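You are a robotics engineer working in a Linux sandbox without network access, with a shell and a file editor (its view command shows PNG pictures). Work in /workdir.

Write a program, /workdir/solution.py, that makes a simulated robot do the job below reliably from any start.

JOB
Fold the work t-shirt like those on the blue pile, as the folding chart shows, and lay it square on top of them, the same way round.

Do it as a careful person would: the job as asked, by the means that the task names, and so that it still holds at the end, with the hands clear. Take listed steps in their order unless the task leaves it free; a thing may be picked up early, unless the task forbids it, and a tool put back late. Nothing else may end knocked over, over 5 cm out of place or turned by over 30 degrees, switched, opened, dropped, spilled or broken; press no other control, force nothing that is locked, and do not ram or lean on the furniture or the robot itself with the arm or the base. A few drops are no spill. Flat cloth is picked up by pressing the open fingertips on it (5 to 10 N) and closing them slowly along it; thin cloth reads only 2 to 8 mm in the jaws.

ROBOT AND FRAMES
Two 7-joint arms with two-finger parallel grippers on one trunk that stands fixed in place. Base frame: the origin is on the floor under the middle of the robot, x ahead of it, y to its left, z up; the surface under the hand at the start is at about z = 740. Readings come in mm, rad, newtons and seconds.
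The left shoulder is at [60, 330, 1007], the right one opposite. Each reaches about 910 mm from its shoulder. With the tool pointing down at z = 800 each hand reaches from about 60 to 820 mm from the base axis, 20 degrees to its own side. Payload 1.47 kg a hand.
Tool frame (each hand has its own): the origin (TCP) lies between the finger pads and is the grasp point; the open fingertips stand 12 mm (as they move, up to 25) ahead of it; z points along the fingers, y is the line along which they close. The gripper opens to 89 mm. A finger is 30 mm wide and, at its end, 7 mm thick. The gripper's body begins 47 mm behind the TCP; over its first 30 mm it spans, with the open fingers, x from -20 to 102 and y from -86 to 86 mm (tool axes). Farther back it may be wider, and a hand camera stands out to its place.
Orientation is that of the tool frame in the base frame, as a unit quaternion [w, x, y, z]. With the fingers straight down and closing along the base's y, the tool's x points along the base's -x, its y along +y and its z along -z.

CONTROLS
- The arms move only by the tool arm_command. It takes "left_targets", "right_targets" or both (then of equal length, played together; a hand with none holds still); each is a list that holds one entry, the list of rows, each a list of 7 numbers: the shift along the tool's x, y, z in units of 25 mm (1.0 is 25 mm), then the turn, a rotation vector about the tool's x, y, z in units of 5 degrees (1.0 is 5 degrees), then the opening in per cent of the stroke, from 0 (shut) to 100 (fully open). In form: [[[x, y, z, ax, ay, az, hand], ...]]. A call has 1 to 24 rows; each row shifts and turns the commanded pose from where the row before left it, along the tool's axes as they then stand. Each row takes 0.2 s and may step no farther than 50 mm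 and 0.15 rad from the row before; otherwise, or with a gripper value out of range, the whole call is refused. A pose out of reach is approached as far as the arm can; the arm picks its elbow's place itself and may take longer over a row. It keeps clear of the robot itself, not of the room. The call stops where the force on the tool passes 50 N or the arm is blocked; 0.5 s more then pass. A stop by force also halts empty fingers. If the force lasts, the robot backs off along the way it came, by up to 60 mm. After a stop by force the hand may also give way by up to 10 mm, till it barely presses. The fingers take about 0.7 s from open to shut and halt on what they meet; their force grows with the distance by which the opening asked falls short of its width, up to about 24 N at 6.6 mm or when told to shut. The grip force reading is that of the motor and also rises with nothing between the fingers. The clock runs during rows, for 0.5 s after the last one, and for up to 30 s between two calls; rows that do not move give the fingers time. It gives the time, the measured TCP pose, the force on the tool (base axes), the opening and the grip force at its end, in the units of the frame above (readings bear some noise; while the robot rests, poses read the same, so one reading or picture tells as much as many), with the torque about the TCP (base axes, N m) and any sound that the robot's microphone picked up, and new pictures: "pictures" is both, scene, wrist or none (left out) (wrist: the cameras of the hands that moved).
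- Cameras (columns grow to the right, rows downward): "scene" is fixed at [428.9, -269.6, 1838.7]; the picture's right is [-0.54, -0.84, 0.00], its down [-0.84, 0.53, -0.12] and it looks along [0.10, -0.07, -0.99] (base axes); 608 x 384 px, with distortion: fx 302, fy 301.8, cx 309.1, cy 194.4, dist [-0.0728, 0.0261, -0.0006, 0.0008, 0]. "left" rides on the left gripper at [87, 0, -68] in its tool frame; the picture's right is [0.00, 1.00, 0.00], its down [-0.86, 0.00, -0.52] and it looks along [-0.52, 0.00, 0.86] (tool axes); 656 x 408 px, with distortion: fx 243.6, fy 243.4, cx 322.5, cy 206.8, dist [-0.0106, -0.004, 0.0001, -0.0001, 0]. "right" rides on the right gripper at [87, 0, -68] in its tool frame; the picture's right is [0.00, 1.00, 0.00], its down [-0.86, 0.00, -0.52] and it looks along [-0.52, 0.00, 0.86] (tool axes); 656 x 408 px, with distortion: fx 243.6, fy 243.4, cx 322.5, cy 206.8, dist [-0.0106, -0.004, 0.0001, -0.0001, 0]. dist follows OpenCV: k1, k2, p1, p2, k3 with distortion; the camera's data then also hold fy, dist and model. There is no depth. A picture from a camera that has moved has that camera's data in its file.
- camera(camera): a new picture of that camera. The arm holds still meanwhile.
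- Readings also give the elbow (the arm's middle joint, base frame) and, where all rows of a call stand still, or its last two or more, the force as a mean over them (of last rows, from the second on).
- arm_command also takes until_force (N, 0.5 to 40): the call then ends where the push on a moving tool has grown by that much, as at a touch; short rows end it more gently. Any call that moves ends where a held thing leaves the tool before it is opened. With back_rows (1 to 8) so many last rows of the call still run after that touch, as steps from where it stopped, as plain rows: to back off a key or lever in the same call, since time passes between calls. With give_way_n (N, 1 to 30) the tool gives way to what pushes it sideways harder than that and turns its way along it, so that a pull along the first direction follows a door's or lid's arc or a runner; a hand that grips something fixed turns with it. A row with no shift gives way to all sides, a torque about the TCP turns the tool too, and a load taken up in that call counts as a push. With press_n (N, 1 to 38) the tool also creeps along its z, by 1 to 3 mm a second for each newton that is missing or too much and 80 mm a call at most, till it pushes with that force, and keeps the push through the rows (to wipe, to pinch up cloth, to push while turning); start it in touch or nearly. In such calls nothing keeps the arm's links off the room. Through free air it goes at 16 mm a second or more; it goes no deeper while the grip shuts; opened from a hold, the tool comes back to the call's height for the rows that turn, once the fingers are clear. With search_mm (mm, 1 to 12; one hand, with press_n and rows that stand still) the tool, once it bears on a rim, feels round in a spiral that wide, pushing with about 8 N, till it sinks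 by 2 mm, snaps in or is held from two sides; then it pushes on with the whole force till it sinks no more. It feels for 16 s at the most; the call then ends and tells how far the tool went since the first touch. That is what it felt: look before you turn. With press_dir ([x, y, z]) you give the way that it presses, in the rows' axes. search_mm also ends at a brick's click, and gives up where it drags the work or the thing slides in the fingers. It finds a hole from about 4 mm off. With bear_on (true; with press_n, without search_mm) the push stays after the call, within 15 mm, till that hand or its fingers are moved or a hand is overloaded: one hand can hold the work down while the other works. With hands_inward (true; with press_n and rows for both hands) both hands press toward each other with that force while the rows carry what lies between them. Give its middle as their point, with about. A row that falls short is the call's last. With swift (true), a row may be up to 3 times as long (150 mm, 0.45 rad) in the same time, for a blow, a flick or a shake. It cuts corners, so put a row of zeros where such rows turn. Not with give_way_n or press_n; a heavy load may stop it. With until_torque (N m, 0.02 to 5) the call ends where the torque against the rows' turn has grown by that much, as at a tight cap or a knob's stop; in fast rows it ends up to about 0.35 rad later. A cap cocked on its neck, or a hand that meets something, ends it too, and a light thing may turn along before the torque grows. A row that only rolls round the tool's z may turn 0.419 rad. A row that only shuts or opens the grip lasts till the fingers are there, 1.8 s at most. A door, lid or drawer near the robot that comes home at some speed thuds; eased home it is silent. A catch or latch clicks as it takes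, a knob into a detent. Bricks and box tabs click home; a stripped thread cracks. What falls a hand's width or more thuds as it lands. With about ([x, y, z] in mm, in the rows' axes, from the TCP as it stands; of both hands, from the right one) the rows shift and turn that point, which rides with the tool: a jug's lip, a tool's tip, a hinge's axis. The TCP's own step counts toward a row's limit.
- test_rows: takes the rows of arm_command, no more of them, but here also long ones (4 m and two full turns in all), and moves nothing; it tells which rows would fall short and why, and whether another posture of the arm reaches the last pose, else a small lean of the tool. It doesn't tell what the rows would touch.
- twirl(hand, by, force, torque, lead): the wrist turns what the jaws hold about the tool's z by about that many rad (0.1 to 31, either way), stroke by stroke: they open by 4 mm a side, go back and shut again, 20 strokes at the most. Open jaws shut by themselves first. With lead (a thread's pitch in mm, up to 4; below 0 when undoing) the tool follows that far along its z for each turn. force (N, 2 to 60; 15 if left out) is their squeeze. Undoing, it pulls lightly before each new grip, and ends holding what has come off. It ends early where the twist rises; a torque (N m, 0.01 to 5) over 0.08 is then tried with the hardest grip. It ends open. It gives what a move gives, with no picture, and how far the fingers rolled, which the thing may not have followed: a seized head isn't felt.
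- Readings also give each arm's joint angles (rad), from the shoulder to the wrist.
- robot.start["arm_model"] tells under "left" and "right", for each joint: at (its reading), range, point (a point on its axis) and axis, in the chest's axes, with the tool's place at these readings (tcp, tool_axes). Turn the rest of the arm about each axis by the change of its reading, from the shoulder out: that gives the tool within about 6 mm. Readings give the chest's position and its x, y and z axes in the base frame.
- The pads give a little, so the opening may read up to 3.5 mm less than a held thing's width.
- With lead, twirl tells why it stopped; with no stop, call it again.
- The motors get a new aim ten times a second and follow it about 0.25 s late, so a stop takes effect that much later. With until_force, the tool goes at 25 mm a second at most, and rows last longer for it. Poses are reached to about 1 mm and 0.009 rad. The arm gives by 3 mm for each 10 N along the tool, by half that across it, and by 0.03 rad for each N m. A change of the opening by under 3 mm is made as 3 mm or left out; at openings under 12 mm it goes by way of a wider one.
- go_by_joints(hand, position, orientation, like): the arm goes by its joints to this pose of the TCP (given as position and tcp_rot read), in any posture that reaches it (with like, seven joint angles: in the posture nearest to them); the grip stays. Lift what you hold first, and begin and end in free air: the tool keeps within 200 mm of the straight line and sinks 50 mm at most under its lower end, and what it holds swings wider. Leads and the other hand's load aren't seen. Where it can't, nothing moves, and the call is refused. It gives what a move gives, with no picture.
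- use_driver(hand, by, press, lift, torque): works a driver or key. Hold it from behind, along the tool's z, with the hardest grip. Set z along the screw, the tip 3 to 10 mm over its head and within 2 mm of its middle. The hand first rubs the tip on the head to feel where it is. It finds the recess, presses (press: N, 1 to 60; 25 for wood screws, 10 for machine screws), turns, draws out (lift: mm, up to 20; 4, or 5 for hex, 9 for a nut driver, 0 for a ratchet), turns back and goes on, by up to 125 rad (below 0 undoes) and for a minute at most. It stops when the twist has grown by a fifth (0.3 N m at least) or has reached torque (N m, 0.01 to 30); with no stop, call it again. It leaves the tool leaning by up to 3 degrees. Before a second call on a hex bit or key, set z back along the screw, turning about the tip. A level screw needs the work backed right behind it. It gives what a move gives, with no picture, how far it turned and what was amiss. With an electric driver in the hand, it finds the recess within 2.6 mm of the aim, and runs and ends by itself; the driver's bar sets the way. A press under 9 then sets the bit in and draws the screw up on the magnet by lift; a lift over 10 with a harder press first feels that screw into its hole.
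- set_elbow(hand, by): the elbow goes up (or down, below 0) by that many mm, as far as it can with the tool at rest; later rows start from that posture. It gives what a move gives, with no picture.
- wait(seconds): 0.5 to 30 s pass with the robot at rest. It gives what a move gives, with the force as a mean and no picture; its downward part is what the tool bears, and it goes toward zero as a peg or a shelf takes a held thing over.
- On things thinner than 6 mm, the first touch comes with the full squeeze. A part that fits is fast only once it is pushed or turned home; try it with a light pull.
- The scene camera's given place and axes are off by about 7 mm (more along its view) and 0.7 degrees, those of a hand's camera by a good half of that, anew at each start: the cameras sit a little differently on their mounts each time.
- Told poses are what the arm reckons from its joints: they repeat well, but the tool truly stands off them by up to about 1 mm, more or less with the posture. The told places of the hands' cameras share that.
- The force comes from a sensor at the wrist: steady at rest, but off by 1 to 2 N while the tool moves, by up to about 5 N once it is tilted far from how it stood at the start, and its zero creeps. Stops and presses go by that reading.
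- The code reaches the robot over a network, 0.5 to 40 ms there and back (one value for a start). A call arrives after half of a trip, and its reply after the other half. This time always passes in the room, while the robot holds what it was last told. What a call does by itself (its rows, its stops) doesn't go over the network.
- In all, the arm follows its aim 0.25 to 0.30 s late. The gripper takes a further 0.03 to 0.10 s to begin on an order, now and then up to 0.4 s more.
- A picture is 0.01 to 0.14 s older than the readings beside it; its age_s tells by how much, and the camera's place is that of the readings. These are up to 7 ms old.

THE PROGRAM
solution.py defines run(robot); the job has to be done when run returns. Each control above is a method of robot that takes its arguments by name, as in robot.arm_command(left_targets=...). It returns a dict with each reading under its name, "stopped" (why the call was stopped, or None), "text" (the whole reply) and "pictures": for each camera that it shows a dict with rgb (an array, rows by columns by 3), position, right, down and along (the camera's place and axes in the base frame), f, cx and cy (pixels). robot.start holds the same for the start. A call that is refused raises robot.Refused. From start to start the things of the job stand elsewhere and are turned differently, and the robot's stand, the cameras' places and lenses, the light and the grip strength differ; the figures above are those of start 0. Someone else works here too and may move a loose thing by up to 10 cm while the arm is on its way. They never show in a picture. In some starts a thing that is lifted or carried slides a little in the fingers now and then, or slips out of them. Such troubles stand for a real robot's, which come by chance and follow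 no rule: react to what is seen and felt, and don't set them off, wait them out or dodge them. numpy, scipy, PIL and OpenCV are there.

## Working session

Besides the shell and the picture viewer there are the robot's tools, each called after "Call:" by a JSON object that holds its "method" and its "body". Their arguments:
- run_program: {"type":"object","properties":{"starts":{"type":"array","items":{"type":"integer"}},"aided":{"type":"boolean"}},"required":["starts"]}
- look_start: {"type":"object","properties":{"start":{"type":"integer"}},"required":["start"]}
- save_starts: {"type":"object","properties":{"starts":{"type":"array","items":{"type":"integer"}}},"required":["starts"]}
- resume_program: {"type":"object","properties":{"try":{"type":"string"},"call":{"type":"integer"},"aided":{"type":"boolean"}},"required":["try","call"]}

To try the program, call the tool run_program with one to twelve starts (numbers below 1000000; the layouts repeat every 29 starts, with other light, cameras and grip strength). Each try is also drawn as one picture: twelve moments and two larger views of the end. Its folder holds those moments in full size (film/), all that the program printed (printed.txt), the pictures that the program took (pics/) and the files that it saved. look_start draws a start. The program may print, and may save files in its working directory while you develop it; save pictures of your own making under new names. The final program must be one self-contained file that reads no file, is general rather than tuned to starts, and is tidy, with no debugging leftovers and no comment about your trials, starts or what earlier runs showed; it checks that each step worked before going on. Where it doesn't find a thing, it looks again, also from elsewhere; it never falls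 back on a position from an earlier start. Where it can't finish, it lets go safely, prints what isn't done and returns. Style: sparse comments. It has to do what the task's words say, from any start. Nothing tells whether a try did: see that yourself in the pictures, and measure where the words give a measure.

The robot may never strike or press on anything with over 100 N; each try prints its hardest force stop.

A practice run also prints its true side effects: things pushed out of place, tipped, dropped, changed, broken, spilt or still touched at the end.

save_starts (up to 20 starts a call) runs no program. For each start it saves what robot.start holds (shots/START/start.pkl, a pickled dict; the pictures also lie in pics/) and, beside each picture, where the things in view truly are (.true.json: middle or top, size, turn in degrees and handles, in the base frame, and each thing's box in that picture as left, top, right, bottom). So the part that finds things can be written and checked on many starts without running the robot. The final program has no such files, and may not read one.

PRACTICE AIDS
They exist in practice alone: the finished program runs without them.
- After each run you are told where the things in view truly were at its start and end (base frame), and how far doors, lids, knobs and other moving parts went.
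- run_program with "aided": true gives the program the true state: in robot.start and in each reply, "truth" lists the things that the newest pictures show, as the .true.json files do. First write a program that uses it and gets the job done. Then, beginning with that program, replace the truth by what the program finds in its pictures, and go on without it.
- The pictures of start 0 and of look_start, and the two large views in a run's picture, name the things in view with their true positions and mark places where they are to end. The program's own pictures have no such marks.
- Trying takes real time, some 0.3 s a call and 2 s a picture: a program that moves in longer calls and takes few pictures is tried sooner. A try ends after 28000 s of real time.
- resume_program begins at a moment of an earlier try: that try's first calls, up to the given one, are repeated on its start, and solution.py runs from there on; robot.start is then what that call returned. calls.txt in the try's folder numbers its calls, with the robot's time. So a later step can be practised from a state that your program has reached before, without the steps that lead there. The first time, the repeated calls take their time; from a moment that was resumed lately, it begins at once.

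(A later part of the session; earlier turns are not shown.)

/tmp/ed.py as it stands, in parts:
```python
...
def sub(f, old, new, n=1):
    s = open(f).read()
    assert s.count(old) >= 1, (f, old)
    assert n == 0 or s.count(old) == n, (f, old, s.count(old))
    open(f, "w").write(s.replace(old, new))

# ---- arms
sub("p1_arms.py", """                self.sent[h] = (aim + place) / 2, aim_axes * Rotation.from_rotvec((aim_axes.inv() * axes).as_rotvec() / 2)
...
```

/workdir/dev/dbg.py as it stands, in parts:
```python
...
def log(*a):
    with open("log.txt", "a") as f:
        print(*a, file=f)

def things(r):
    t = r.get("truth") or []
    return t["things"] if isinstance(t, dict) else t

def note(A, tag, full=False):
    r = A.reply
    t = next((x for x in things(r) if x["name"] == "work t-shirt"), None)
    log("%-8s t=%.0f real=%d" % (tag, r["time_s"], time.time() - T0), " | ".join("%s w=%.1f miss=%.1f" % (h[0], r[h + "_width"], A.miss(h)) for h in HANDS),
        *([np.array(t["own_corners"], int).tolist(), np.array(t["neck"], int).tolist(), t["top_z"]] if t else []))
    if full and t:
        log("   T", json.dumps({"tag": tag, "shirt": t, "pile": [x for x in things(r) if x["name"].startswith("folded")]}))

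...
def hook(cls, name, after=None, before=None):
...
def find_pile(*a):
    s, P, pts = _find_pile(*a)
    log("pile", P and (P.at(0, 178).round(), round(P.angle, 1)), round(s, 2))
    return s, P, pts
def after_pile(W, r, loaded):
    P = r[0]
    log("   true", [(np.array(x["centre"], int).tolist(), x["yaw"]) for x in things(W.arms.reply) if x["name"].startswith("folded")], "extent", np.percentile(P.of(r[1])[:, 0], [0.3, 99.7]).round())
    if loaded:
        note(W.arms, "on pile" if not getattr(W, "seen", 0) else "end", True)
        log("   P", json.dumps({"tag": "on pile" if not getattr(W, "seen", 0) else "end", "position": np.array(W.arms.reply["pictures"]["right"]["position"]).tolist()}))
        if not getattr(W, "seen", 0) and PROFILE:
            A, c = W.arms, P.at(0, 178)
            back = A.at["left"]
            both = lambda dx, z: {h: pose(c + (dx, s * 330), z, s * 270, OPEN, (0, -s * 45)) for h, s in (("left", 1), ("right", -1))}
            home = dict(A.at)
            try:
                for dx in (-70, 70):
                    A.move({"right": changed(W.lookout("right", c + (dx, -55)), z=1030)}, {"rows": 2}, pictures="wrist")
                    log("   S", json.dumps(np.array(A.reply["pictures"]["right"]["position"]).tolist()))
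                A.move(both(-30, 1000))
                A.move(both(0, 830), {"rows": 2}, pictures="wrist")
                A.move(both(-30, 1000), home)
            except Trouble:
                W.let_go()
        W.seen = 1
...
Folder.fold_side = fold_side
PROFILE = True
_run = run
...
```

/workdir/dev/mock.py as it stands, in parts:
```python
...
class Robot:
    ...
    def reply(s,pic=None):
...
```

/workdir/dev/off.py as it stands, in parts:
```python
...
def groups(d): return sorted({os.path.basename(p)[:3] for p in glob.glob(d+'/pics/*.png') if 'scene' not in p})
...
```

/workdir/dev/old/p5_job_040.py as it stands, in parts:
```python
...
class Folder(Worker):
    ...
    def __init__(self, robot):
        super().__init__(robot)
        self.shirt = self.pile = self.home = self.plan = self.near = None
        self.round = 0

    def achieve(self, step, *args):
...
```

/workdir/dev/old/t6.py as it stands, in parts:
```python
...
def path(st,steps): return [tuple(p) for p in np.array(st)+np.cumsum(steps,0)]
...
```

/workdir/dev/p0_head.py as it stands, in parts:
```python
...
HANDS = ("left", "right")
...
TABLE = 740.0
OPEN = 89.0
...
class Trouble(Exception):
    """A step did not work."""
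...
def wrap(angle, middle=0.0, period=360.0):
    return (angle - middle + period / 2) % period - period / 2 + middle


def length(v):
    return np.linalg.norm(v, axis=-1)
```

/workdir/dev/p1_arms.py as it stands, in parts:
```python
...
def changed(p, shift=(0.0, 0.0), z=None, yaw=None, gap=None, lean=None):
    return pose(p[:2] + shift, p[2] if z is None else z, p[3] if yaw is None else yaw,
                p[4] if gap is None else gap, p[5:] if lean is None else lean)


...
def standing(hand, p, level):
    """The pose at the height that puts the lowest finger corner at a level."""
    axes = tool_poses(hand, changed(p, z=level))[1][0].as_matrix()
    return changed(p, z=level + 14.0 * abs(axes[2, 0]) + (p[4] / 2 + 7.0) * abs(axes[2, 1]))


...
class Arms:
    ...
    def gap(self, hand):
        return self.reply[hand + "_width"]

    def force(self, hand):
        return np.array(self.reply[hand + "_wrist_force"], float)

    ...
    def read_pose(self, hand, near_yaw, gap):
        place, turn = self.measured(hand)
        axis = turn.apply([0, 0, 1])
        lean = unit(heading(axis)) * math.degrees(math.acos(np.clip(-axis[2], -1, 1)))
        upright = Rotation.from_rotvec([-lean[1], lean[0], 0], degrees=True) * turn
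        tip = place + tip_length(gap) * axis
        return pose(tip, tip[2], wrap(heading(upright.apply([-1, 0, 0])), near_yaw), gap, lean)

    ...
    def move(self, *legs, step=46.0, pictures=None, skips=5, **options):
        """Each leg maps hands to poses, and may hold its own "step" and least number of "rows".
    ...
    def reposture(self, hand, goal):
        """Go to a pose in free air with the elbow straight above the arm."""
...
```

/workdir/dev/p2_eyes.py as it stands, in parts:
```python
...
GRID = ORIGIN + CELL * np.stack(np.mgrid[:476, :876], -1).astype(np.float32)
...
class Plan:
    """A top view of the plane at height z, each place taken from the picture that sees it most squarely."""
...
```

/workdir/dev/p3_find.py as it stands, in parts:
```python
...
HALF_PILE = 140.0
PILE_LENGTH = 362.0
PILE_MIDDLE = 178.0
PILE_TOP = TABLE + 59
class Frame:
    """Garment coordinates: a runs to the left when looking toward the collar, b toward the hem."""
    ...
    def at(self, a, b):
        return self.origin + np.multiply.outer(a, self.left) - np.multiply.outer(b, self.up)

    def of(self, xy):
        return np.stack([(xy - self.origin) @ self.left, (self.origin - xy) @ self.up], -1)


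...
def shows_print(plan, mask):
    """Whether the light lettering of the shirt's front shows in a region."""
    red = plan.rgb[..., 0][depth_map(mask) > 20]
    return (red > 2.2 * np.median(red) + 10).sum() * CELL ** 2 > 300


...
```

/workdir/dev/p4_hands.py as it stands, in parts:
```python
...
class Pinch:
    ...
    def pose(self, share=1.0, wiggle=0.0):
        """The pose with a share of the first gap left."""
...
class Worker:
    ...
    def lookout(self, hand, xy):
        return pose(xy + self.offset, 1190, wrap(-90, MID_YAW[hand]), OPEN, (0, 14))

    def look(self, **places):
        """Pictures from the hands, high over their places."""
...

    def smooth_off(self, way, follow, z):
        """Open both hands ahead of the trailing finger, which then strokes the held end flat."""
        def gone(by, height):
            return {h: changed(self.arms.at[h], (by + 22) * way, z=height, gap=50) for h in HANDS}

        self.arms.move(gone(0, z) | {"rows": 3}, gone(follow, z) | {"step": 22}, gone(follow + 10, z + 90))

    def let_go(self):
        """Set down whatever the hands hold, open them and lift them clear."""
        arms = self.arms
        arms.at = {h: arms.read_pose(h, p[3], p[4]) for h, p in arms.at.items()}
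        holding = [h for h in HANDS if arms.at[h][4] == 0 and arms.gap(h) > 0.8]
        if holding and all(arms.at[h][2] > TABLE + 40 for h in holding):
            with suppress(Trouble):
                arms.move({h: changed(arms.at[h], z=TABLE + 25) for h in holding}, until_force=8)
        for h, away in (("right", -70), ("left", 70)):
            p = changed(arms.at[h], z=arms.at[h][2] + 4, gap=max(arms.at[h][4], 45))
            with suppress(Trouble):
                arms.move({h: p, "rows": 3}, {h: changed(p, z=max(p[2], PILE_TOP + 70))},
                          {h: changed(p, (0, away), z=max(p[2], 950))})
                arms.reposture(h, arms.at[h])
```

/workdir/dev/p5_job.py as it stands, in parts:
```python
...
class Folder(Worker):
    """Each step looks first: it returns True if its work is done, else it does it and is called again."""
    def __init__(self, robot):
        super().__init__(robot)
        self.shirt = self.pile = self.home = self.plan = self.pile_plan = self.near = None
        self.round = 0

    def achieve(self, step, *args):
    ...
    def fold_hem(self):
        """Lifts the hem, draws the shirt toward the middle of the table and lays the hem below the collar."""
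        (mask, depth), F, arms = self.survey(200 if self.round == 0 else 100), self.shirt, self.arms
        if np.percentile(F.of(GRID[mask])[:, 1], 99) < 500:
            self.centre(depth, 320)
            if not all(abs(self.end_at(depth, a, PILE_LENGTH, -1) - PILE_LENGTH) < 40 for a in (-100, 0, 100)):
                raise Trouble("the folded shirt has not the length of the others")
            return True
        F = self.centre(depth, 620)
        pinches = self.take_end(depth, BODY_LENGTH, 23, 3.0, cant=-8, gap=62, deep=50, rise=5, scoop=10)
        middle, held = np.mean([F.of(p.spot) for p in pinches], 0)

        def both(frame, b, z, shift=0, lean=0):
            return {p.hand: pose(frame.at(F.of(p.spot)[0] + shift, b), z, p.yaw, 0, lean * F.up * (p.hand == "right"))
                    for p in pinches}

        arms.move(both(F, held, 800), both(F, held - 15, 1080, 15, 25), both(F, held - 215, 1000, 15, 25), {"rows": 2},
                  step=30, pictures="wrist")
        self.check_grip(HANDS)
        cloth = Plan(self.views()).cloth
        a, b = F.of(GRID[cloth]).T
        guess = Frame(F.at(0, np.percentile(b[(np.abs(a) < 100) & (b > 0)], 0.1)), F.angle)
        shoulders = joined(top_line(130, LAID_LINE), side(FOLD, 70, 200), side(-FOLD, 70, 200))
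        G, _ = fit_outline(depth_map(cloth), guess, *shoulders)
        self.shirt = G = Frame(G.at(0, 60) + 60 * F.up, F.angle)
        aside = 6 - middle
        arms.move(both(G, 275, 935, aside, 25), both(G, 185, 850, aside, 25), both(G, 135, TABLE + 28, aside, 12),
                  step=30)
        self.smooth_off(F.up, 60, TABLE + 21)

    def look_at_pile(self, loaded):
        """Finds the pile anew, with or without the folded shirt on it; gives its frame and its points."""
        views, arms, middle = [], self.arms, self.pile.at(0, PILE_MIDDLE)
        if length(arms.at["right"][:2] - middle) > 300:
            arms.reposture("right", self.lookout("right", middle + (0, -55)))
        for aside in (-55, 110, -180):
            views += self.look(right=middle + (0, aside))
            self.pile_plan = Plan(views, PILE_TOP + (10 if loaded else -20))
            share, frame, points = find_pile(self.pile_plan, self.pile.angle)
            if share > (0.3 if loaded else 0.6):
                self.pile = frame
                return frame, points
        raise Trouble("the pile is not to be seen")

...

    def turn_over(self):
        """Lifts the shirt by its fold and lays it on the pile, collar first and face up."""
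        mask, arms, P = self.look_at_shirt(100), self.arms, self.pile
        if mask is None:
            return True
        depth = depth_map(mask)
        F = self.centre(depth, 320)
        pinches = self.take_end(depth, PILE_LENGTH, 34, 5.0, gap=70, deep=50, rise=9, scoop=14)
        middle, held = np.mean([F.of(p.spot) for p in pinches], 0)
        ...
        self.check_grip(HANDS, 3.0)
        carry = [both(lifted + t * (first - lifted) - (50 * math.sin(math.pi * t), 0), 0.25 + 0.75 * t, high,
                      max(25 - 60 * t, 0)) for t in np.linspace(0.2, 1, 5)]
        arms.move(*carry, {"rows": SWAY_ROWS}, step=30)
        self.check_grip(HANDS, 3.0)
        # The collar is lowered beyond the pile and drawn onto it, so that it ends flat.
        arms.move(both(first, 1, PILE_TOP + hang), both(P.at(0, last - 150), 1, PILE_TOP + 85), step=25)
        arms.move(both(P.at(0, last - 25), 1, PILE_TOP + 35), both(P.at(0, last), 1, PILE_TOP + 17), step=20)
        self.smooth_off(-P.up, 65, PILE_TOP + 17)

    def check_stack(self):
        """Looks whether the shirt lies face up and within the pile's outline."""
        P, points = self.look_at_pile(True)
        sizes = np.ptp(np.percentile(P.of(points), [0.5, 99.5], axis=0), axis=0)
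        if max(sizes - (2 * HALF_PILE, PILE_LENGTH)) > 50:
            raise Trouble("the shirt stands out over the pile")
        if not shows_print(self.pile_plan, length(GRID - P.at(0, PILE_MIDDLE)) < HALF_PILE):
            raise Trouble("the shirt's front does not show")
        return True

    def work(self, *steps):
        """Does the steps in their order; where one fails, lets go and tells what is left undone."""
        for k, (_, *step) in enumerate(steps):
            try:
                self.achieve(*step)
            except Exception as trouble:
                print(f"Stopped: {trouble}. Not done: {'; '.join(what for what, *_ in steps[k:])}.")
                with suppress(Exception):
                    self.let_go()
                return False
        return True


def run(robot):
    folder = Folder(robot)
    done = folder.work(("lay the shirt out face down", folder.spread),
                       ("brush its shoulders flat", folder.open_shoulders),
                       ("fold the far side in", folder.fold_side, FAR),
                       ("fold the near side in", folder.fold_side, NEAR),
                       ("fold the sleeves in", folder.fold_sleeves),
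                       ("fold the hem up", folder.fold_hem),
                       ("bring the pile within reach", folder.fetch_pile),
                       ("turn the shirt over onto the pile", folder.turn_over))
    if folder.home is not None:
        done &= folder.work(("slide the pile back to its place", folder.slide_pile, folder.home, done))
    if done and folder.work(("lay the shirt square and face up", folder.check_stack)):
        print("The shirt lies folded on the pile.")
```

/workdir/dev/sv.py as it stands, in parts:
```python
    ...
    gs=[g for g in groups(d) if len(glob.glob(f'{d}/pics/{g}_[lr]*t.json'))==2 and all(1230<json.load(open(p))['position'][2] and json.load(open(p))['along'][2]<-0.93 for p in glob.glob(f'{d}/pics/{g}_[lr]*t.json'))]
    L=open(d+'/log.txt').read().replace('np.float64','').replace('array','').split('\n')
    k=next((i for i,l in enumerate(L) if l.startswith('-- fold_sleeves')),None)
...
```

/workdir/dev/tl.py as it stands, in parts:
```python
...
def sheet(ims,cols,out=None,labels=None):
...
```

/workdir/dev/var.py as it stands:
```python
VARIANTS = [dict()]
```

```bash
cd /workdir/dev; cp ../solution.py old/solution_049.py; cat > exp.py <<'EOF'

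def run(robot):
    W = Folder(robot); A = W.arms
    P = W.pile = Frame((655.35, -269.48), -13.456); W.near = 200
    base = {h: changed(A.at[h], gap=0, lean=(0, 0)) for h in HANDS}
    for h in HANDS:
        A.at[h] = A.read_pose(h, A.at[h][3], 0); base[h] = changed(A.at[h], lean=(0, 0)); log(h, A.at[h].round(1), P.of(A.at[h][:2]).round(1))
        A.at[h] = base[h]
    first = P.at(-5, -80)
    hang = base["left"][2] - PILE_TOP - 55; held = hang - 8
    last = PILE_MIDDLE + held / 2 - 23
    def both(place, z):
        return {h: changed(base[h], place - first, z=z) for h in HANDS}
    def tell(tag):
        t = next((x for x in things(A.reply) if x["name"] == "work t-shirt"), None)
        log(tag, "t=%.1f" % A.reply["time_s"], [round(A.gap(h), 1) for h in HANDS], t and (P.of(np.array(t["neck"][:2])).round(), t["neck"][2], [P.of(np.array(c[:2])).round().tolist() + [c[2]] for c in t["corners"]]))
    for rep in range(2):
        A.move(both(first, PILE_TOP + hang + 55), {"rows": 2 + 8 * rep}, pictures="both", step=25); tell("hang")
        A.move(both(first, PILE_TOP + hang), step=25, pictures="wrist"); tell("touch")
        for s in (0.3, 0.6, 1.0):
            A.move(both(first + s * (P.at(0, last - 150) - first), PILE_TOP + hang + s * (85 - hang)), step=25, pictures="both"); tell("lay %.1f" % s)
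        if rep == 0:
            A.move(both(first, PILE_TOP + hang), step=25)
    A.move(both(P.at(0, last - 25), PILE_TOP + 35), both(P.at(0, last), PILE_TOP + 17), step=20, pictures="wrist"); tell("down")
    W.smooth_off(-P.up, 65, PILE_TOP + 17)
    W.look(left=(560, 400), right=P.at(0, 178) + (0, -55)); tell("end")
EOF
./mk.sh p0_head.py p1_arms.py p2_eyes.py p3_find.py p4_hands.py p5_job.py dbg.py var.py exp.py
```

```text
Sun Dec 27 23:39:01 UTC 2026
```

Call:
{"method": "resume_program", "body": {"try": "049_start1177", "call": 89, "aided": true}}

```text
start 1177: the program ran to its end; ended at 286 s after 14 calls; force stops 0; side effects: ws pile was pushed out of place; picture: runs/050_start1177/film.png
truly, at the start (base frame, mm): work t-shirt middle [486.0, 18.0, 751.0], its own corners (two of the hem, then the upper outer ends) [[631.0, 68.0, 766.0], [367.0, 101.0, 790.0], [666.0, -239.0, 741.0], [300.0, 284.0, 741.0]], the middle of its top edge [638.0, 142.0, 742.0], 47% lying open; folded work t-shirt middle [479.0, -540.0, 789.0], turned -103.0 degrees; folded work t-shirt middle [494.0, -546.0, 769.0], turned -102.0 degrees
truly, at the end (base frame, mm): work t-shirt middle [459.0, -234.0, 812.0], its own corners (two of the hem, then the upper outer ends) [[606.0, -176.0, 803.0], [548.0, -327.0, 807.0], [553.0, -259.0, 808.0], [555.0, -246.0, 809.0]], the middle of its top edge [629.0, -313.0, 800.0], 30% lying open; folded work t-shirt middle [481.0, -228.0, 789.0], turned -104.0 degrees; folded work t-shirt middle [496.0, -232.0, 769.0], turned -103.0 degrees
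```

```bash
cd /workdir/runs/050_start1177; cat log.txt | cut -c1-220; ls pics | grep png | tr '\n' ' '; cd /workdir/dev; python3 - <<'EOF'
from off import *
d='/workdir/runs/050_start1177'
G=groups(d); print(G)
ims=[];labs=[]
for g in G[-12:-7]:
    for h in HANDS:
        p=f'{d}/pics/{g}_{h}.png'
        if os.path.exists(p): ims.append(cv2.resize(cv2.imread(p),None,fx=0.85,fy=0.85)); labs.append(g+h)
sheet(ims,2,'/workdir/v/a.png',labs)
EOF
```

```text
left [ 755.9 -189.7 1179.9  256.5    0.    53.1  -39.5] [101.  -79.3]
right [ 706.1 -396.2 1181.6 -103.6    0.    21.    -2.1] [-111.4  -78.9]
hang t=257.5 [7.2, 7.9] (array([-11., -97.]), 856.0, [[-137.0, -97.0, 1092.0], [111.0, -130.0, 1140.0], [133.0, -65.0, 1178.0], [-122.0, -34.0, 952.0]])
touch t=258.9 [7.2, 7.9] (array([-17., -96.]), 800.0, [[-139.0, -96.0, 1038.0], [112.0, -128.0, 1081.0], [134.0, -66.0, 1126.0], [-121.0, -31.0, 898.0]])
lay 0.3 t=260.5 [6.8, 7.9] (array([-24., -56.]), 742.0, [[-128.0, -53.0, 749.0], [119.0, -42.0, 1002.0], [109.0, 32.0, 805.0], [-128.0, 41.0, 826.0]])
lay 0.6 t=262.1 [6.8, 7.9] (array([-27., -62.]), 742.0, [[-130.0, -52.0, 748.0], [98.0, -58.0, 759.0], [137.0, 71.0, 983.0], [-143.0, 74.0, 913.0]])
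lay 1.0 t=263.9 [6.8, 7.9] (array([-27., -61.]), 742.0, [[-120.0, -63.0, 747.0], [99.0, -58.0, 759.0], [139.0, 167.0, 892.0], [-138.0, 169.0, 877.0]])
hang t=270.7 [6.8, 7.9] (array([ -13., -108.]), 855.0, [[-134.0, -101.0, 1077.0], [126.0, -123.0, 981.0], [131.0, -66.0, 1177.0], [-136.0, -41.0, 958.0]])
touch t=272.1 [6.8, 7.9] (array([ -14., -104.]), 799.0, [[-134.0, -99.0, 1022.0], [116.0, -128.0, 1080.0], [118.0, -44.0, 884.0], [-135.0, -38.0, 903.0]])
lay 0.3 t=273.8 [6.8, 7.9] (array([-26., -58.]), 742.0, [[-104.0, -78.0, 744.0], [122.0, -43.0, 998.0], [107.0, 41.0, 811.0], [-141.0, 33.0, 814.0]])
lay 0.6 t=275.6 [6.8, 7.9] (array([-27., -58.]), 742.0, [[-106.0, -78.0, 748.0], [93.0, -65.0, 745.0], [129.0, 79.0, 880.0], [-145.0, 71.0, 874.0]])
lay 1.0 t=277.4 [6.8, 7.9] (array([-27., -58.]), 742.0, [[-106.0, -78.0, 744.0], [93.0, -65.0, 746.0], [137.0, 167.0, 889.0], [-137.0, 168.0, 876.0]])
down t=279.8 [6.8, 7.9] (array([-23.,  -8.]), 799.0, [[-155.0, 15.0, 799.0], [123.0, -0.0, 798.0], [137.0, 316.0, 823.0], [-139.0, 317.0, 825.0]])
swivel {'left': 0, 'right': 15}
swivel after {'left': 31, 'right': 0}
end t=286.2 [88.6, 88.9] (array([-48.,  15.]), 800.0, [[-174.0, 44.0, 790.0], [108.0, 10.0, 810.0], [134.0, 351.0, 811.0], [-125.0, 373.0, 819.0]])
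118_left.png 118_right.png 118_scene.png 119_left.png 119_right.png 120_left.png 120_right.png 120_scene.png 121_left.png 121_right.png 121_scene.png 122_left.png 122_right.png 122_scene.png 124_left.png 124_right.png 124_scene.png 125_left.png 125_right.png 126_left.png 126_right.png 126_scene.png 127_left.png 127_right.png 127_scene.png 128_left.png 128_right.png 128_scene.png 129_left.png 129_right.png 131_left.png 131_right.png ['118', '119', '120', '121', '122', '124', '125', '126', '127', '128', '129', '131']
```

View /workdir/v/a.png

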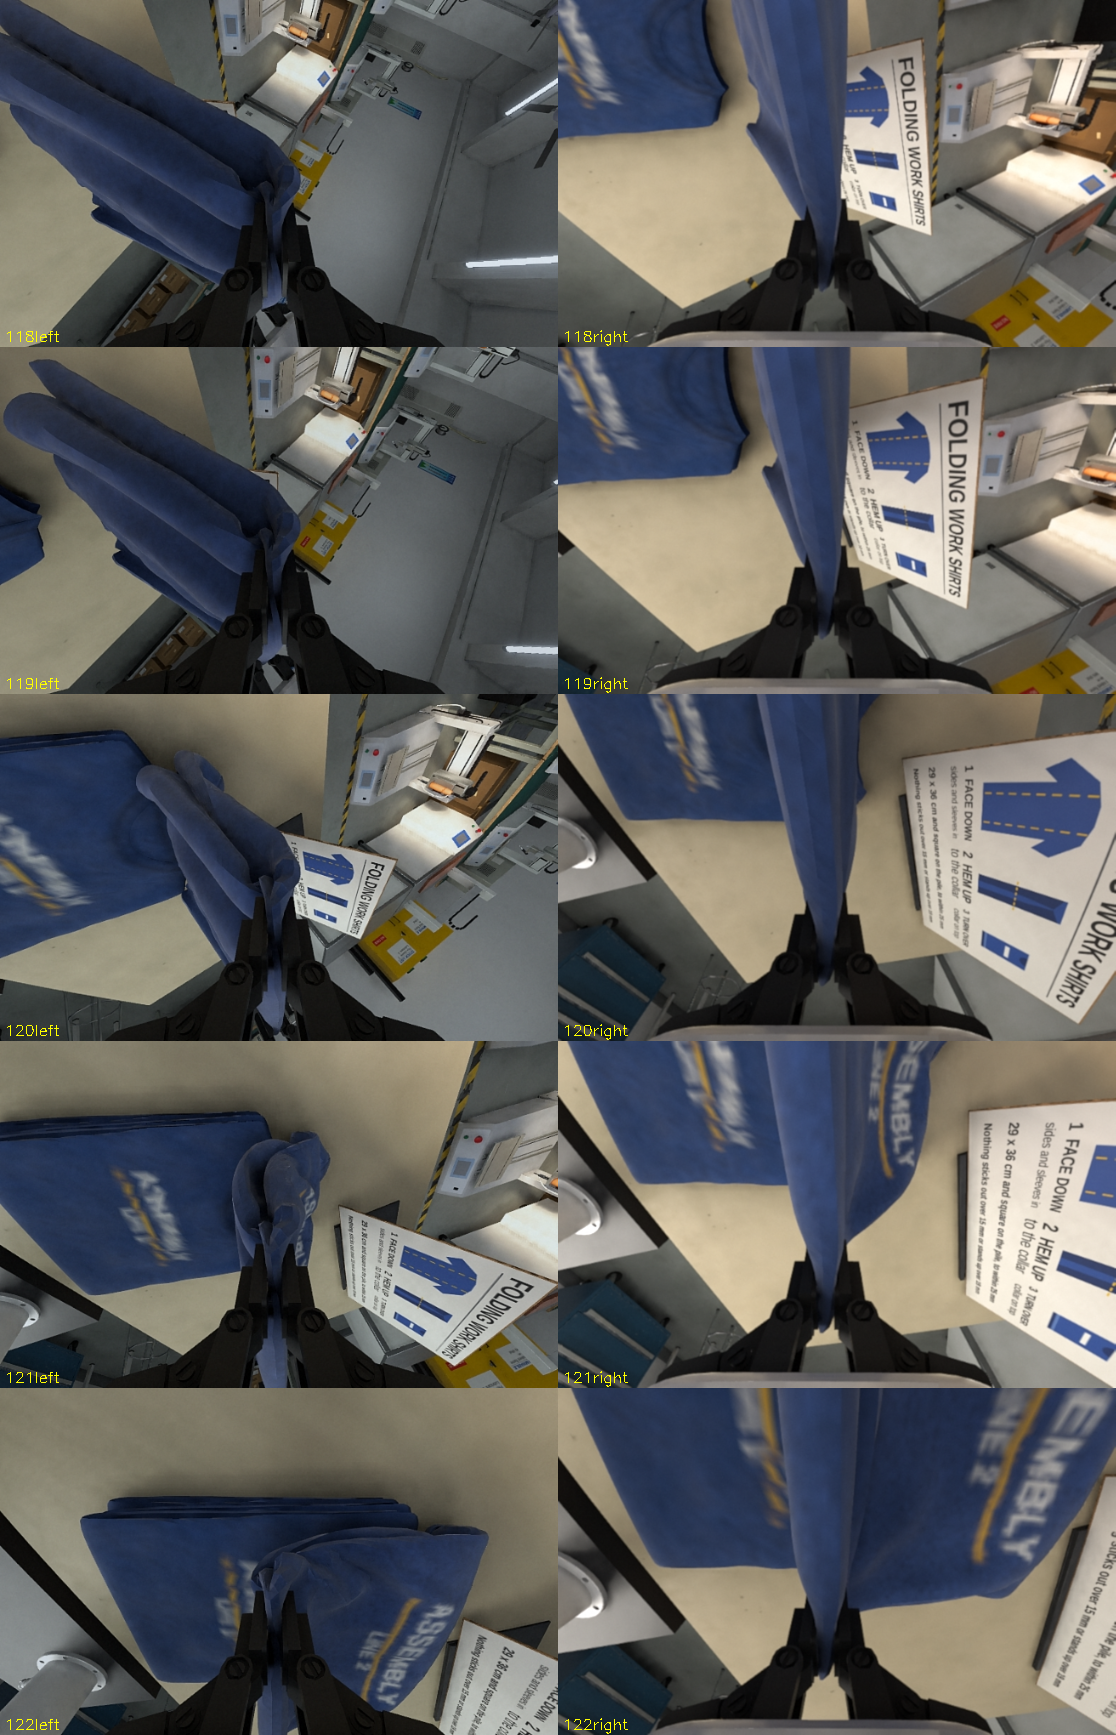

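```bash
cd /workdir/dev; grep -h "^variant" ../runs/*/log.txt | sort | uniq -c | sort -k2 | head -40; cat > exp.py <<'EOF'

def run(robot):
    W = Folder(robot); A = W.arms
    P = W.pile = Frame((655.35, -269.48), -13.456); W.near = 200
    base = {}
    for h in HANDS:
        A.at[h] = base[h] = changed(A.read_pose(h, A.at[h][3], 0), lean=(0, 0))
    first = P.at(-5, -80)
    hang = base["left"][2] - PILE_TOP - 55; held = hang - 8
    last = PILE_MIDDLE + held / 2 - 23
    def both(place, z):
        return {h: changed(base[h], place - first + (5 * P.left if place is not first else 0) * 0, z=z) for h in HANDS}
    def tell(tag):
        t = next((x for x in things(A.reply) if x["name"] == "work t-shirt"), None)
        log(tag, [round(A.gap(h), 1) for h in HANDS], [(A.force(h)).round(1).tolist() for h in HANDS], "z", [round(A.read_pose(h, 0, A.gap(h))[2] - PILE_TOP, 1) for h in HANDS],
            t and (P.of(np.array(t["neck"][:2])).round().tolist(), t["top_z"] - 799, [P.of(np.array(c[:2])).round().tolist() + [c[2] - 799] for c in t["corners"]]))
    A.move(both(first, PILE_TOP + hang), both(P.at(0, last - 150), PILE_TOP + 85), step=25, pictures="scene"); tell("lay")
    A.move(both(P.at(0, last - 25), PILE_TOP + 35), both(P.at(0, last), PILE_TOP + DOWN), step=20); tell("down")
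    way = -P.up
    def gone(by, height):
        return {h: changed(start[h], (by + 22) * way, z=PILE_TOP + height, gap=50) for h in HANDS}
    start = dict(A.at)
    A.move(gone(0, Z[0]) | {"rows": 3}); tell("open")
    A.move(gone(22, Z[1]), step=22); tell("s1")
    A.move(gone(44, Z[2]), step=22); tell("s2")
    A.move(gone(65, Z[3]), step=22); tell("s3")
    A.move(gone(75, Z[3] + 90), pictures="wrist"); tell("end")
EOF
cat > e.sh <<'EOF'
#!/bin/bash
cd /workdir/dev; echo "$1" > ev.py; ./mk.sh p0_head.py p1_arms.py p2_eyes.py p3_find.py p4_hands.py p5_job.py dbg.py var.py ev.py exp.py
EOF
chmod +x e.sh; ./e.sh "DOWN=17; Z=(17,17,17,17)"
```

```text
      3 variant    {'DRAG_IN': 25}
      7 variant    {'HEM_FOLD': 110}
      4 variant    {'HEM_TO': 150}
      9 variant    {'SNAG': 1.6}
      3 variant    {'SNAG': 2.2}
      4 variant    {'STROKE': 24, 'LAST': 8}
      5 variant    {'STROKE': 32, 'LAST': 8}
     25 variant    {}
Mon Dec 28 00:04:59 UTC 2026
```

Call:
{"method": "resume_program", "body": {"try": "049_start1177", "call": 89, "aided": true}}

```text
start 1177: the program ran to its end; ended at 268 s after 7 calls; force stops 0; side effects: ws pile was pushed out of place; picture: runs/051_start1177/film.png
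truly, at the start (base frame, mm): work t-shirt middle [486.0, 18.0, 751.0], its own corners (two of the hem, then the upper outer ends) [[631.0, 68.0, 766.0], [367.0, 101.0, 790.0], [666.0, -239.0, 741.0], [300.0, 284.0, 741.0]], the middle of its top edge [638.0, 142.0, 742.0], 47% lying open; folded work t-shirt middle [479.0, -540.0, 789.0], turned -103.0 degrees; folded work t-shirt middle [494.0, -546.0, 769.0], turned -102.0 degrees
truly, at the end (base frame, mm): work t-shirt middle [459.0, -233.0, 812.0], its own corners (two of the hem, then the upper outer ends) [[606.0, -186.0, 802.0], [536.0, -319.0, 815.0], [557.0, -262.0, 816.0], [552.0, -247.0, 811.0]], the middle of its top edge [629.0, -311.0, 800.0], 30% lying open; folded work t-shirt middle [481.0, -228.0, 789.0], turned -104.0 degrees; folded work t-shirt middle [496.0, -232.0, 769.0], turned -103.0 degrees; folded work t-shirt middle [491.0, -226.0, 749.0], turned -104.0 degrees
```

```bash
cd /workdir/dev; sed 's/np.float64//g' ../runs/051_start1177/log.txt | cut -c1-260; ./e.sh "DOWN=17; Z=(24,24,24,24)"
```

```text
lay [6.8, 7.9] [[-0.1, -0.7, -0.3], [-0.4, 0.8, -0.4]] z [(86.4), (84.5)] ([-25.0, -57.0], 124.0, [[-108.0, -81.0, -51.0], [88.0, -67.0, -47.0], [138.0, 167.0, 93.0], [-140.0, 168.0, 77.0]])
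down [7.2, 8.3] [[0.7, -0.8, 1.4], [1.6, 0.4, 1.1]] z [(19.2), (17.3)] ([-22.0, -7.0], 57.0, [[-151.0, 16.0, -7.0], [113.0, -5.0, 8.0], [138.0, 317.0, 26.0], [-141.0, 316.0, 25.0]])
open [50.4, 50.0] [[-0.1, -0.1, 0.5], [-0.3, 0.4, -0.4]] z [(17.5), (16.5)] ([-22.0, -7.0], 37.0, [[-151.0, 16.0, -7.0], [113.0, -5.0, 7.0], [132.0, 336.0, 29.0], [-129.0, 345.0, 19.0]])
s1 [50.4, 50.0] [[-0.2, 0.4, 0.0], [-0.5, 0.6, 0.0]] z [(17.1), (16.7)] ([-23.0, -5.0], 35.0, [[-153.0, 16.0, -7.0], [110.0, -4.0, 9.0], [134.0, 351.0, 11.0], [-125.0, 364.0, 11.0]])
s2 [50.4, 50.0] [[-0.3, -0.1, -0.2], [0.3, 0.0, 0.0]] z [(17.4), (17.0)] ([-39.0, 10.0], 36.0, [[-166.0, 36.0, -7.0], [117.0, 12.0, 1.0], [134.0, 354.0, 6.0], [-125.0, 373.0, 6.0]])
s3 [50.4, 50.0] [[0.0, 0.0, -0.3], [-0.3, 0.3, -0.5]] z [(16.6), (17.1)] ([-47.0, 16.0], 39.0, [[-172.0, 46.0, -11.0], [110.0, 11.0, 9.0], [133.0, 353.0, 10.0], [-125.0, 374.0, 15.0]])
end [50.4, 50.0] [[-0.1, -0.1, 0.1], [-0.5, 0.4, -0.1]] z [(107.1), (107.0)] ([-47.0, 16.0], 39.0, [[-172.0, 46.0, -11.0], [110.0, 11.0, 9.0], [133.0, 353.0, 11.0], [-123.0, 374.0, 8.0]])
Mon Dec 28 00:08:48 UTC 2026
```

Call:
{"method": "resume_program", "body": {"try": "049_start1177", "call": 89, "aided": true}}

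```text
start 1177: the program ran to its end; ended at 268 s after 7 calls; force stops 0; side effects: ws pile was pushed out of place; picture: runs/052_start1177/film.png
truly, at the start (base frame, mm): work t-shirt middle [486.0, 18.0, 751.0], its own corners (two of the hem, then the upper outer ends) [[631.0, 68.0, 766.0], [367.0, 101.0, 790.0], [666.0, -239.0, 741.0], [300.0, 284.0, 741.0]], the middle of its top edge [638.0, 142.0, 742.0], 47% lying open; folded work t-shirt middle [479.0, -540.0, 789.0], turned -103.0 degrees; folded work t-shirt middle [494.0, -546.0, 769.0], turned -102.0 degrees
truly, at the end (base frame, mm): work t-shirt middle [463.0, -233.0, 812.0], its own corners (two of the hem, then the upper outer ends) [[607.0, -184.0, 803.0], [544.0, -314.0, 807.0], [554.0, -241.0, 816.0], [549.0, -243.0, 820.0]], the middle of its top edge [638.0, -307.0, 800.0], 30% lying open; folded work t-shirt middle [481.0, -228.0, 789.0], turned -104.0 degrees; folded work t-shirt middle [496.0, -232.0, 769.0], turned -103.0 degrees; folded work t-shirt middle [491.0, -226.0, 749.0], turned -104.0 degrees
```

```bash
cd /workdir/dev; sed 's/np.float64//g' ../runs/052_start1177/log.txt | cut -c1-260
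```

```text
lay [6.8, 7.9] [[-0.2, -0.7, -0.4], [-0.3, 0.9, -0.8]] z [(86.8), (84.2)] ([-24.0, -55.0], 124.0, [[-107.0, -79.0, -46.0], [100.0, -52.0, -50.0], [138.0, 167.0, 93.0], [-140.0, 168.0, 77.0]])
down [7.2, 8.3] [[0.7, -1.2, 1.0], [1.4, 0.7, 1.2]] z [(19.7), (17.8)] ([-23.0, -6.0], 57.0, [[-155.0, 13.0, -1.0], [112.0, -3.0, 7.0], [138.0, 317.0, 27.0], [-141.0, 316.0, 26.0]])
open [50.4, 50.0] [[-0.5, 0.2, -0.2], [-0.2, 0.1, -0.2]] z [(24.4), (23.6)] ([-23.0, -6.0], 37.0, [[-155.0, 13.0, -2.0], [111.0, -4.0, 6.0], [132.0, 336.0, 32.0], [-124.0, 350.0, 27.0]])
s1 [50.4, 50.0] [[-0.1, 0.2, -0.1], [-0.3, 0.3, -0.4]] z [(24.4), (23.3)] ([-23.0, -5.0], 35.0, [[-155.0, 13.0, 0.0], [111.0, -3.0, 6.0], [134.0, 350.0, 18.0], [-125.0, 362.0, 15.0]])
s2 [50.4, 50.0] [[-0.2, 0.4, -0.2], [0.2, 0.1, -0.3]] z [(24.2), (24.7)] ([-38.0, 7.0], 38.0, [[-168.0, 30.0, -4.0], [118.0, 10.0, 2.0], [134.0, 351.0, 15.0], [-127.0, 368.0, 22.0]])
s3 [50.4, 50.0] [[-0.5, 0.2, 0.0], [-0.3, 0.2, -0.1]] z [(23.3), (24.5)] ([-41.0, 8.0], 38.0, [[-170.0, 34.0, -8.0], [117.0, 10.0, 3.0], [133.0, 351.0, 17.0], [-124.0, 367.0, 3.0]])
end [50.4, 50.0] [[0.1, 0.5, -0.6], [-0.3, 0.0, -0.4]] z [(114.6), (113.5)] ([-41.0, 8.0], 38.0, [[-170.0, 34.0, -8.0], [117.0, 10.0, 3.0], [133.0, 351.0, 17.0], [-124.0, 367.0, 3.0]])
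```

```bash
cd /workdir/dev; ./e.sh "DOWN=17; Z=(17,17,40,60)"
```

```text
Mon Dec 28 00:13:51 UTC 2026
```

Call:
{"method": "resume_program", "body": {"try": "049_start1177", "call": 89, "aided": true}}

```text
start 1177: the program ran to its end; ended at 268 s after 7 calls; force stops 0; side effects: ws pile was pushed out of place; picture: runs/053_start1177/film.png
truly, at the start (base frame, mm): work t-shirt middle [486.0, 18.0, 751.0], its own corners (two of the hem, then the upper outer ends) [[631.0, 68.0, 766.0], [367.0, 101.0, 790.0], [666.0, -239.0, 741.0], [300.0, 284.0, 741.0]], the middle of its top edge [638.0, 142.0, 742.0], 47% lying open; folded work t-shirt middle [479.0, -540.0, 789.0], turned -103.0 degrees; folded work t-shirt middle [494.0, -546.0, 769.0], turned -102.0 degrees
truly, at the end (base frame, mm): work t-shirt middle [468.0, -231.0, 812.0], its own corners (two of the hem, then the upper outer ends) [[608.0, -184.0, 803.0], [548.0, -314.0, 808.0], [555.0, -240.0, 817.0], [550.0, -242.0, 821.0]], the middle of its top edge [652.0, -294.0, 801.0], 30% lying open; folded work t-shirt middle [481.0, -228.0, 789.0], turned -104.0 degrees; folded work t-shirt middle [496.0, -232.0, 769.0], turned -103.0 degrees; folded work t-shirt middle [491.0, -226.0, 749.0], turned -104.0 degrees
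```

```bash
cd /workdir/dev; sed 's/np.float64//g' ../runs/053_start1177/log.txt | cut -c1-260; for r in $(grep -l "STROKE" ../runs/*/log.txt); do echo $r $(head -1 $r); done
```

```text
lay [6.8, 7.9] [[-0.2, -0.7, -0.4], [-0.3, 0.9, -0.8]] z [(86.8), (84.2)] ([-24.0, -55.0], 124.0, [[-107.0, -79.0, -46.0], [100.0, -52.0, -50.0], [138.0, 167.0, 93.0], [-140.0, 168.0, 77.0]])
down [7.2, 8.3] [[1.0, -1.2, 1.2], [1.3, 0.8, 1.2]] z [(19.3), (17.3)] ([-23.0, -6.0], 57.0, [[-155.0, 13.0, -2.0], [112.0, -4.0, 7.0], [138.0, 317.0, 26.0], [-141.0, 316.0, 25.0]])
open [50.4, 50.0] [[-0.6, 0.0, -0.1], [-0.1, 0.3, 0.0]] z [(18.2), (17.0)] ([-23.0, -6.0], 37.0, [[-155.0, 13.0, -2.0], [111.0, -4.0, 6.0], [131.0, 336.0, 31.0], [-130.0, 344.0, 19.0]])
s1 [50.4, 50.0] [[0.1, 0.0, 0.0], [0.1, 0.0, -0.3]] z [(16.2), (16.9)] ([-24.0, -4.0], 35.0, [[-155.0, 14.0, -1.0], [110.0, -3.0, 7.0], [134.0, 352.0, 11.0], [-125.0, 363.0, 10.0]])
s2 [50.4, 50.0] [[-0.3, 0.3, -0.3], [-0.1, 0.2, -0.3]] z [(40.2), (40.6)] ([-25.0, -2.0], 36.0, [[-156.0, 15.0, -1.0], [108.0, -3.0, 8.0], [133.0, 351.0, 17.0], [-125.0, 361.0, 14.0]])
s3 [50.4, 50.0] [[-0.3, 0.2, -0.2], [-0.4, 0.0, -0.3]] z [(60.7), (60.4)] ([-25.0, -2.0], 36.0, [[-156.0, 15.0, -1.0], [108.0, -3.0, 8.0], [133.0, 351.0, 17.0], [-125.0, 360.0, 14.0]])
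end [50.4, 50.0] [[0.2, 0.1, -0.4], [-0.1, 0.1, -0.3]] z [(149.8), (149.6)] ([-25.0, -2.0], 36.0, [[-156.0, 15.0, -1.0], [108.0, -3.0, 8.0], [133.0, 351.0, 17.0], [-125.0, 360.0, 14.0]])
../runs/039_start1128/log.txt variant {'STROKE': 32, 'LAST': 8}
../runs/039_start1131/log.txt variant {'STROKE': 24, 'LAST': 8}
../runs/039_start1133/log.txt variant {'STROKE': 32, 'LAST': 8}
../runs/039_start1134/log.txt variant {'STROKE': 24, 'LAST': 8}
../runs/039_start1135/log.txt variant {'STROKE': 24, 'LAST': 8}
../runs/039_start1137/log.txt variant {'STROKE': 32, 'LAST': 8}
../runs/039_start1138/log.txt variant {'STROKE': 32, 'LAST': 8}
../runs/039_start1139/log.txt variant {'STROKE': 32, 'LAST': 8}
../runs/039_start1140/log.txt variant {'STROKE': 24, 'LAST': 8}
```

View /workdir/runs/053_start1177/film.png

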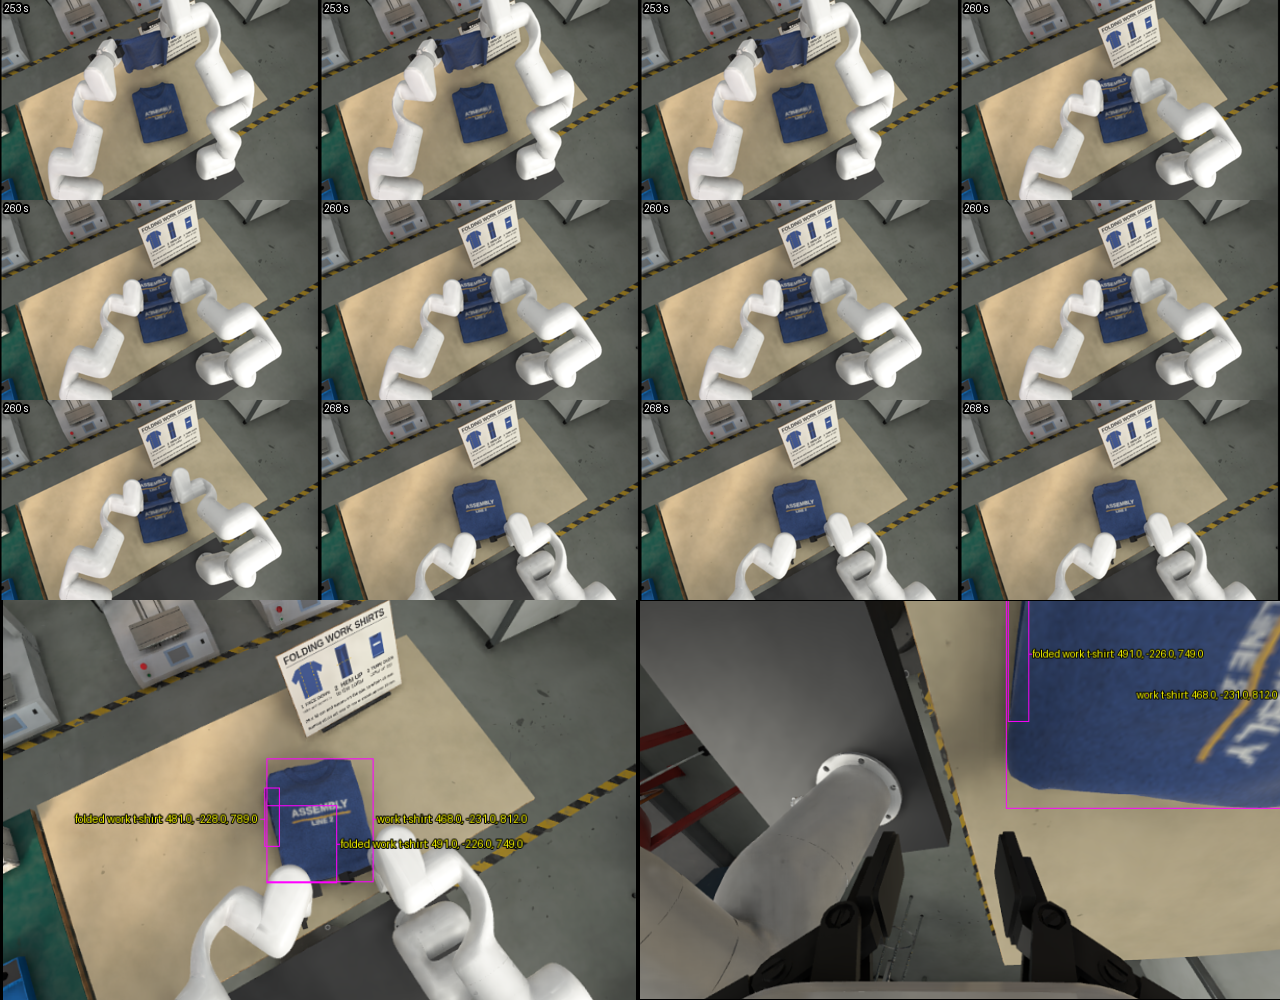

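```bash
cd /workdir/dev; cat > /tmp/ed3.py <<'EOF'
exec(open("/tmp/ed.py").read().split("# ---- arms")[0])
f = "p4_hands.py"
s = open(f).read()
i, j = s.index("    def smooth_off"), s.index("    def let_go")
s = s[:i] + '''    def smooth_off(self, way, *path):
        """Open both hands ahead of the trailing finger, which then strokes the held end flat: path of (way, z)."""
        legs = [{h: changed(self.arms.at[h], (by + 22) * way, z=z, gap=50) for h in HANDS} for by, z in path]
        self.arms.move(legs[0] | {"rows": 3}, *legs[1:], step=22)

''' + s[j:]
open(f, "w").write(s)
f = "p5_job.py"
sub(f, "self.smooth_off(F.up, 60, TABLE + 21)", "self.smooth_off(F.up, (0, TABLE + 21), (60, TABLE + 21), (70, TABLE + 110))")
sub(f, """        self.smooth_off(-P.up, 65, PILE_TOP + 17)
""", """        self.loaded = True
        # A longer stroke would drag the whole shirt along.
        self.smooth_off(-P.up, (0, PILE_TOP + 17), (22, PILE_TOP + 17), (65, PILE_TOP + 60), (70, PILE_TOP + 105))
""")
sub(f, "last = PILE_MIDDLE + held / 2 - 23", "last = PILE_MIDDLE + held / 2 - 15")
sub(f, """        self.shirt = self.pile = self.home = self.plan = self.pile_plan = self.near = None
        self.round = 0
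""", """        self.shirt = self.pile = self.home = self.plan = self.near = None
        self.round, self.loaded = 0, False
""")
s = open(f).read()
i, j = s.index("    def look_at_pile"), s.index("    def turn_over")
s = s[:i] + '''    def look_at_pile(self):
        """Finds the pile anew; gives the frame of its topmost shirt, its points and the top view."""
        views, arms, middle = [], self.arms, self.pile.at(0, PILE_MIDDLE)
        if length(arms.at["right"][:2] - middle) > 300:
            arms.reposture("right", self.lookout("right", middle + (0, -55)))
        for aside in (-55, 110, -180):
            views += self.look(right=middle + (0, aside))
            plan = Plan(views, PILE_TOP + (10 if self.loaded else -20))
            share, frame, points = find_pile(plan, self.pile.angle)
            if share > (0.3 if self.loaded else 0.6):
                return frame, points, plan
        raise Trouble("the pile is not to be seen")

    def slide_pile(self, goal):
        """Slides the pile sideways by the foot of its lowest shirt."""
        (self.pile, points, _), arms = self.look_at_pile(), self.arms
        P = Frame(self.pile.at(0, PILE_MIDDLE) + PILE_MIDDLE * goal.up, goal.angle)

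        def beyond(frame, s):
            return np.percentile(s * frame.of(points)[:, 0], 99.7) - HALF_PILE

        s, astray = max((1, -1), key=lambda s: beyond(goal, s)), goal.of(P.origin)[1]
        if beyond(goal, s) < 24 + 4 * self.round:
            if abs(astray) < (32 if self.loaded else 90) and abs(wrap(self.pile.angle - goal.angle)) < 15:
                return True
            # Lengthwise the pile is moved in a zigzag.
            goal, s = Frame(goal.at(110, astray / 2), goal.angle), -1
        # The fingers straddle the line that the pile's middle is to follow, so that it does not swing round.
        a, b = goal.of(P.origin)
        aim = PILE_MIDDLE + HALF_PILE * np.clip(b / max(abs(a), 60), -0.4, 0.4)

        def pusher(frame, off, z=None):
            beside = frame.at(s * (HALF_PILE + 15 + off), aim)
            p = pose(beside, TABLE, frame.angle - 180 + s * 90, OPEN, -s * 8 * frame.left)
            return {"right": standing("right", p, TABLE + 3) if z is None else changed(p, z=z)}

        clear = max(beyond(P, s), 0) + 28
        arms.move(pusher(P, clear, 1000), pusher(P, clear, PILE_TOP + 45))
        if arms.move(pusher(P, clear, TABLE + 15), until_force=8)["stopped"]:
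            raise Trouble("the hand met something beside the pile")
        arms.move(pusher(P, clear) | {"rows": 2}, pusher(P, 5), pusher(goal, 5), step=22, until_force=20)
        self.pile = Frame(goal.origin + arms.at["right"][:2] - pusher(goal, 5)["right"][:2], goal.angle)
        arms.move(pusher(self.pile, 40, TABLE + 9), pusher(self.pile, 40, 950))

    def fetch_pile(self):
        """Brings the pile to where both hands reach over it."""
        if self.home is None:
            self.home = self.look_at_pile()[0]
        x = self.home.at(0, PILE_MIDDLE)[0]
        spot = max(x + np.clip(470 - x, -50, 50), self.near + 200), self.shirt.at(0, PILE_LENGTH)[1] - 250
        return self.slide_pile(Frame(spot + PILE_MIDDLE * self.home.up, self.home.angle))

''' + s[j:]
i, j = s.index("    def check_stack"), s.index("    def work")
s = s[:i] + '''    def check_stack(self):
        """Looks whether the shirt lies face up and within the outline that the pile had."""
        (_, points, plan), P = self.look_at_pile(), self.pile
        outmost = np.percentile(np.abs(P.of(points) - (0, PILE_MIDDLE)), 99.8, axis=0)
        if max(outmost - (HALF_PILE, PILE_LENGTH / 2)) > 28:
            raise Trouble("the shirt stands out over the pile")
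        if not self.loaded or not shows_print(plan, length(GRID - P.at(0, PILE_MIDDLE)) < HALF_PILE):
            raise Trouble("the shirt's front does not show on the pile")
        return True

''' + s[j:]
i = s.index('''                       ("turn the shirt over onto the pile"''')
s = s[:i] + '''                       ("turn the shirt over onto the pile", folder.turn_over),
                       ("have it lie square and face up", folder.check_stack))
    if folder.home is not None:
        done &= folder.work(("slide the pile back to its place", folder.slide_pile, folder.home))
    if done:
        print("The shirt lies folded on the pile.")
'''
open(f, "w").write(s)
f = "dbg.py"
sub(f, "def after_pile(W, r, loaded):\n    P = r[0]\n", "def after_pile(W, r):\n    P, loaded = r[0], W.loaded\n    log('   out', (np.percentile(np.abs(W.pile.of(r[1]) - (0, PILE_MIDDLE)), 99.8, axis=0) - (HALF_PILE, PILE_LENGTH / 2)).round())\n")
sub(f, "PROFILE = True", """hook(Worker, "smooth_off", before=lambda W, *a: note(W.arms, "down", W.loaded), after=lambda W, r, *a: note(W.arms, "off", W.loaded))
PROFILE = False""")
EOF
python3 /tmp/ed3.py; cat > exp.py <<'EOF'

def run(robot):
    W = Folder(robot); A = W.arms
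    P = W.pile = Frame((655.35, -269.48), -13.456); W.near = 200
    W.home = Frame((653.85, -579.6), -12.71)
    base = {}
    for h in HANDS:
        A.at[h] = base[h] = changed(A.read_pose(h, A.at[h][3], 0), lean=(0, 0))
    first = P.at(-5, -80)
    hang = base["left"][2] - PILE_TOP - 55; held = hang - 8
    last = PILE_MIDDLE + held / 2 - 15
    def both(place, z):
        return {h: changed(base[h], place - first, z=z) for h in HANDS}
    A.move(both(first, PILE_TOP + hang), both(P.at(0, last - 150), PILE_TOP + 85), step=25, pictures="scene")
    A.move(both(P.at(0, last - 25), PILE_TOP + 35), both(P.at(0, last), PILE_TOP + 17), step=20)
    W.loaded = True
    W.smooth_off(-P.up, (0, PILE_TOP + 17), (22, PILE_TOP + 17), (65, PILE_TOP + 60), (70, PILE_TOP + 105))
    W.look(left=(560, 340), right=(560, -20))
    W.work(("check", W.check_stack))
    W.work(("back", W.slide_pile, Frame(W.home.at(0, 55), W.home.angle)))
    W.work(("back", W.slide_pile, W.home))
EOF
./e.sh ""; awk 'length>120{print FILENAME": "FNR": "length}' p[0-5]_*.py
```

```text
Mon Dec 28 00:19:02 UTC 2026
```

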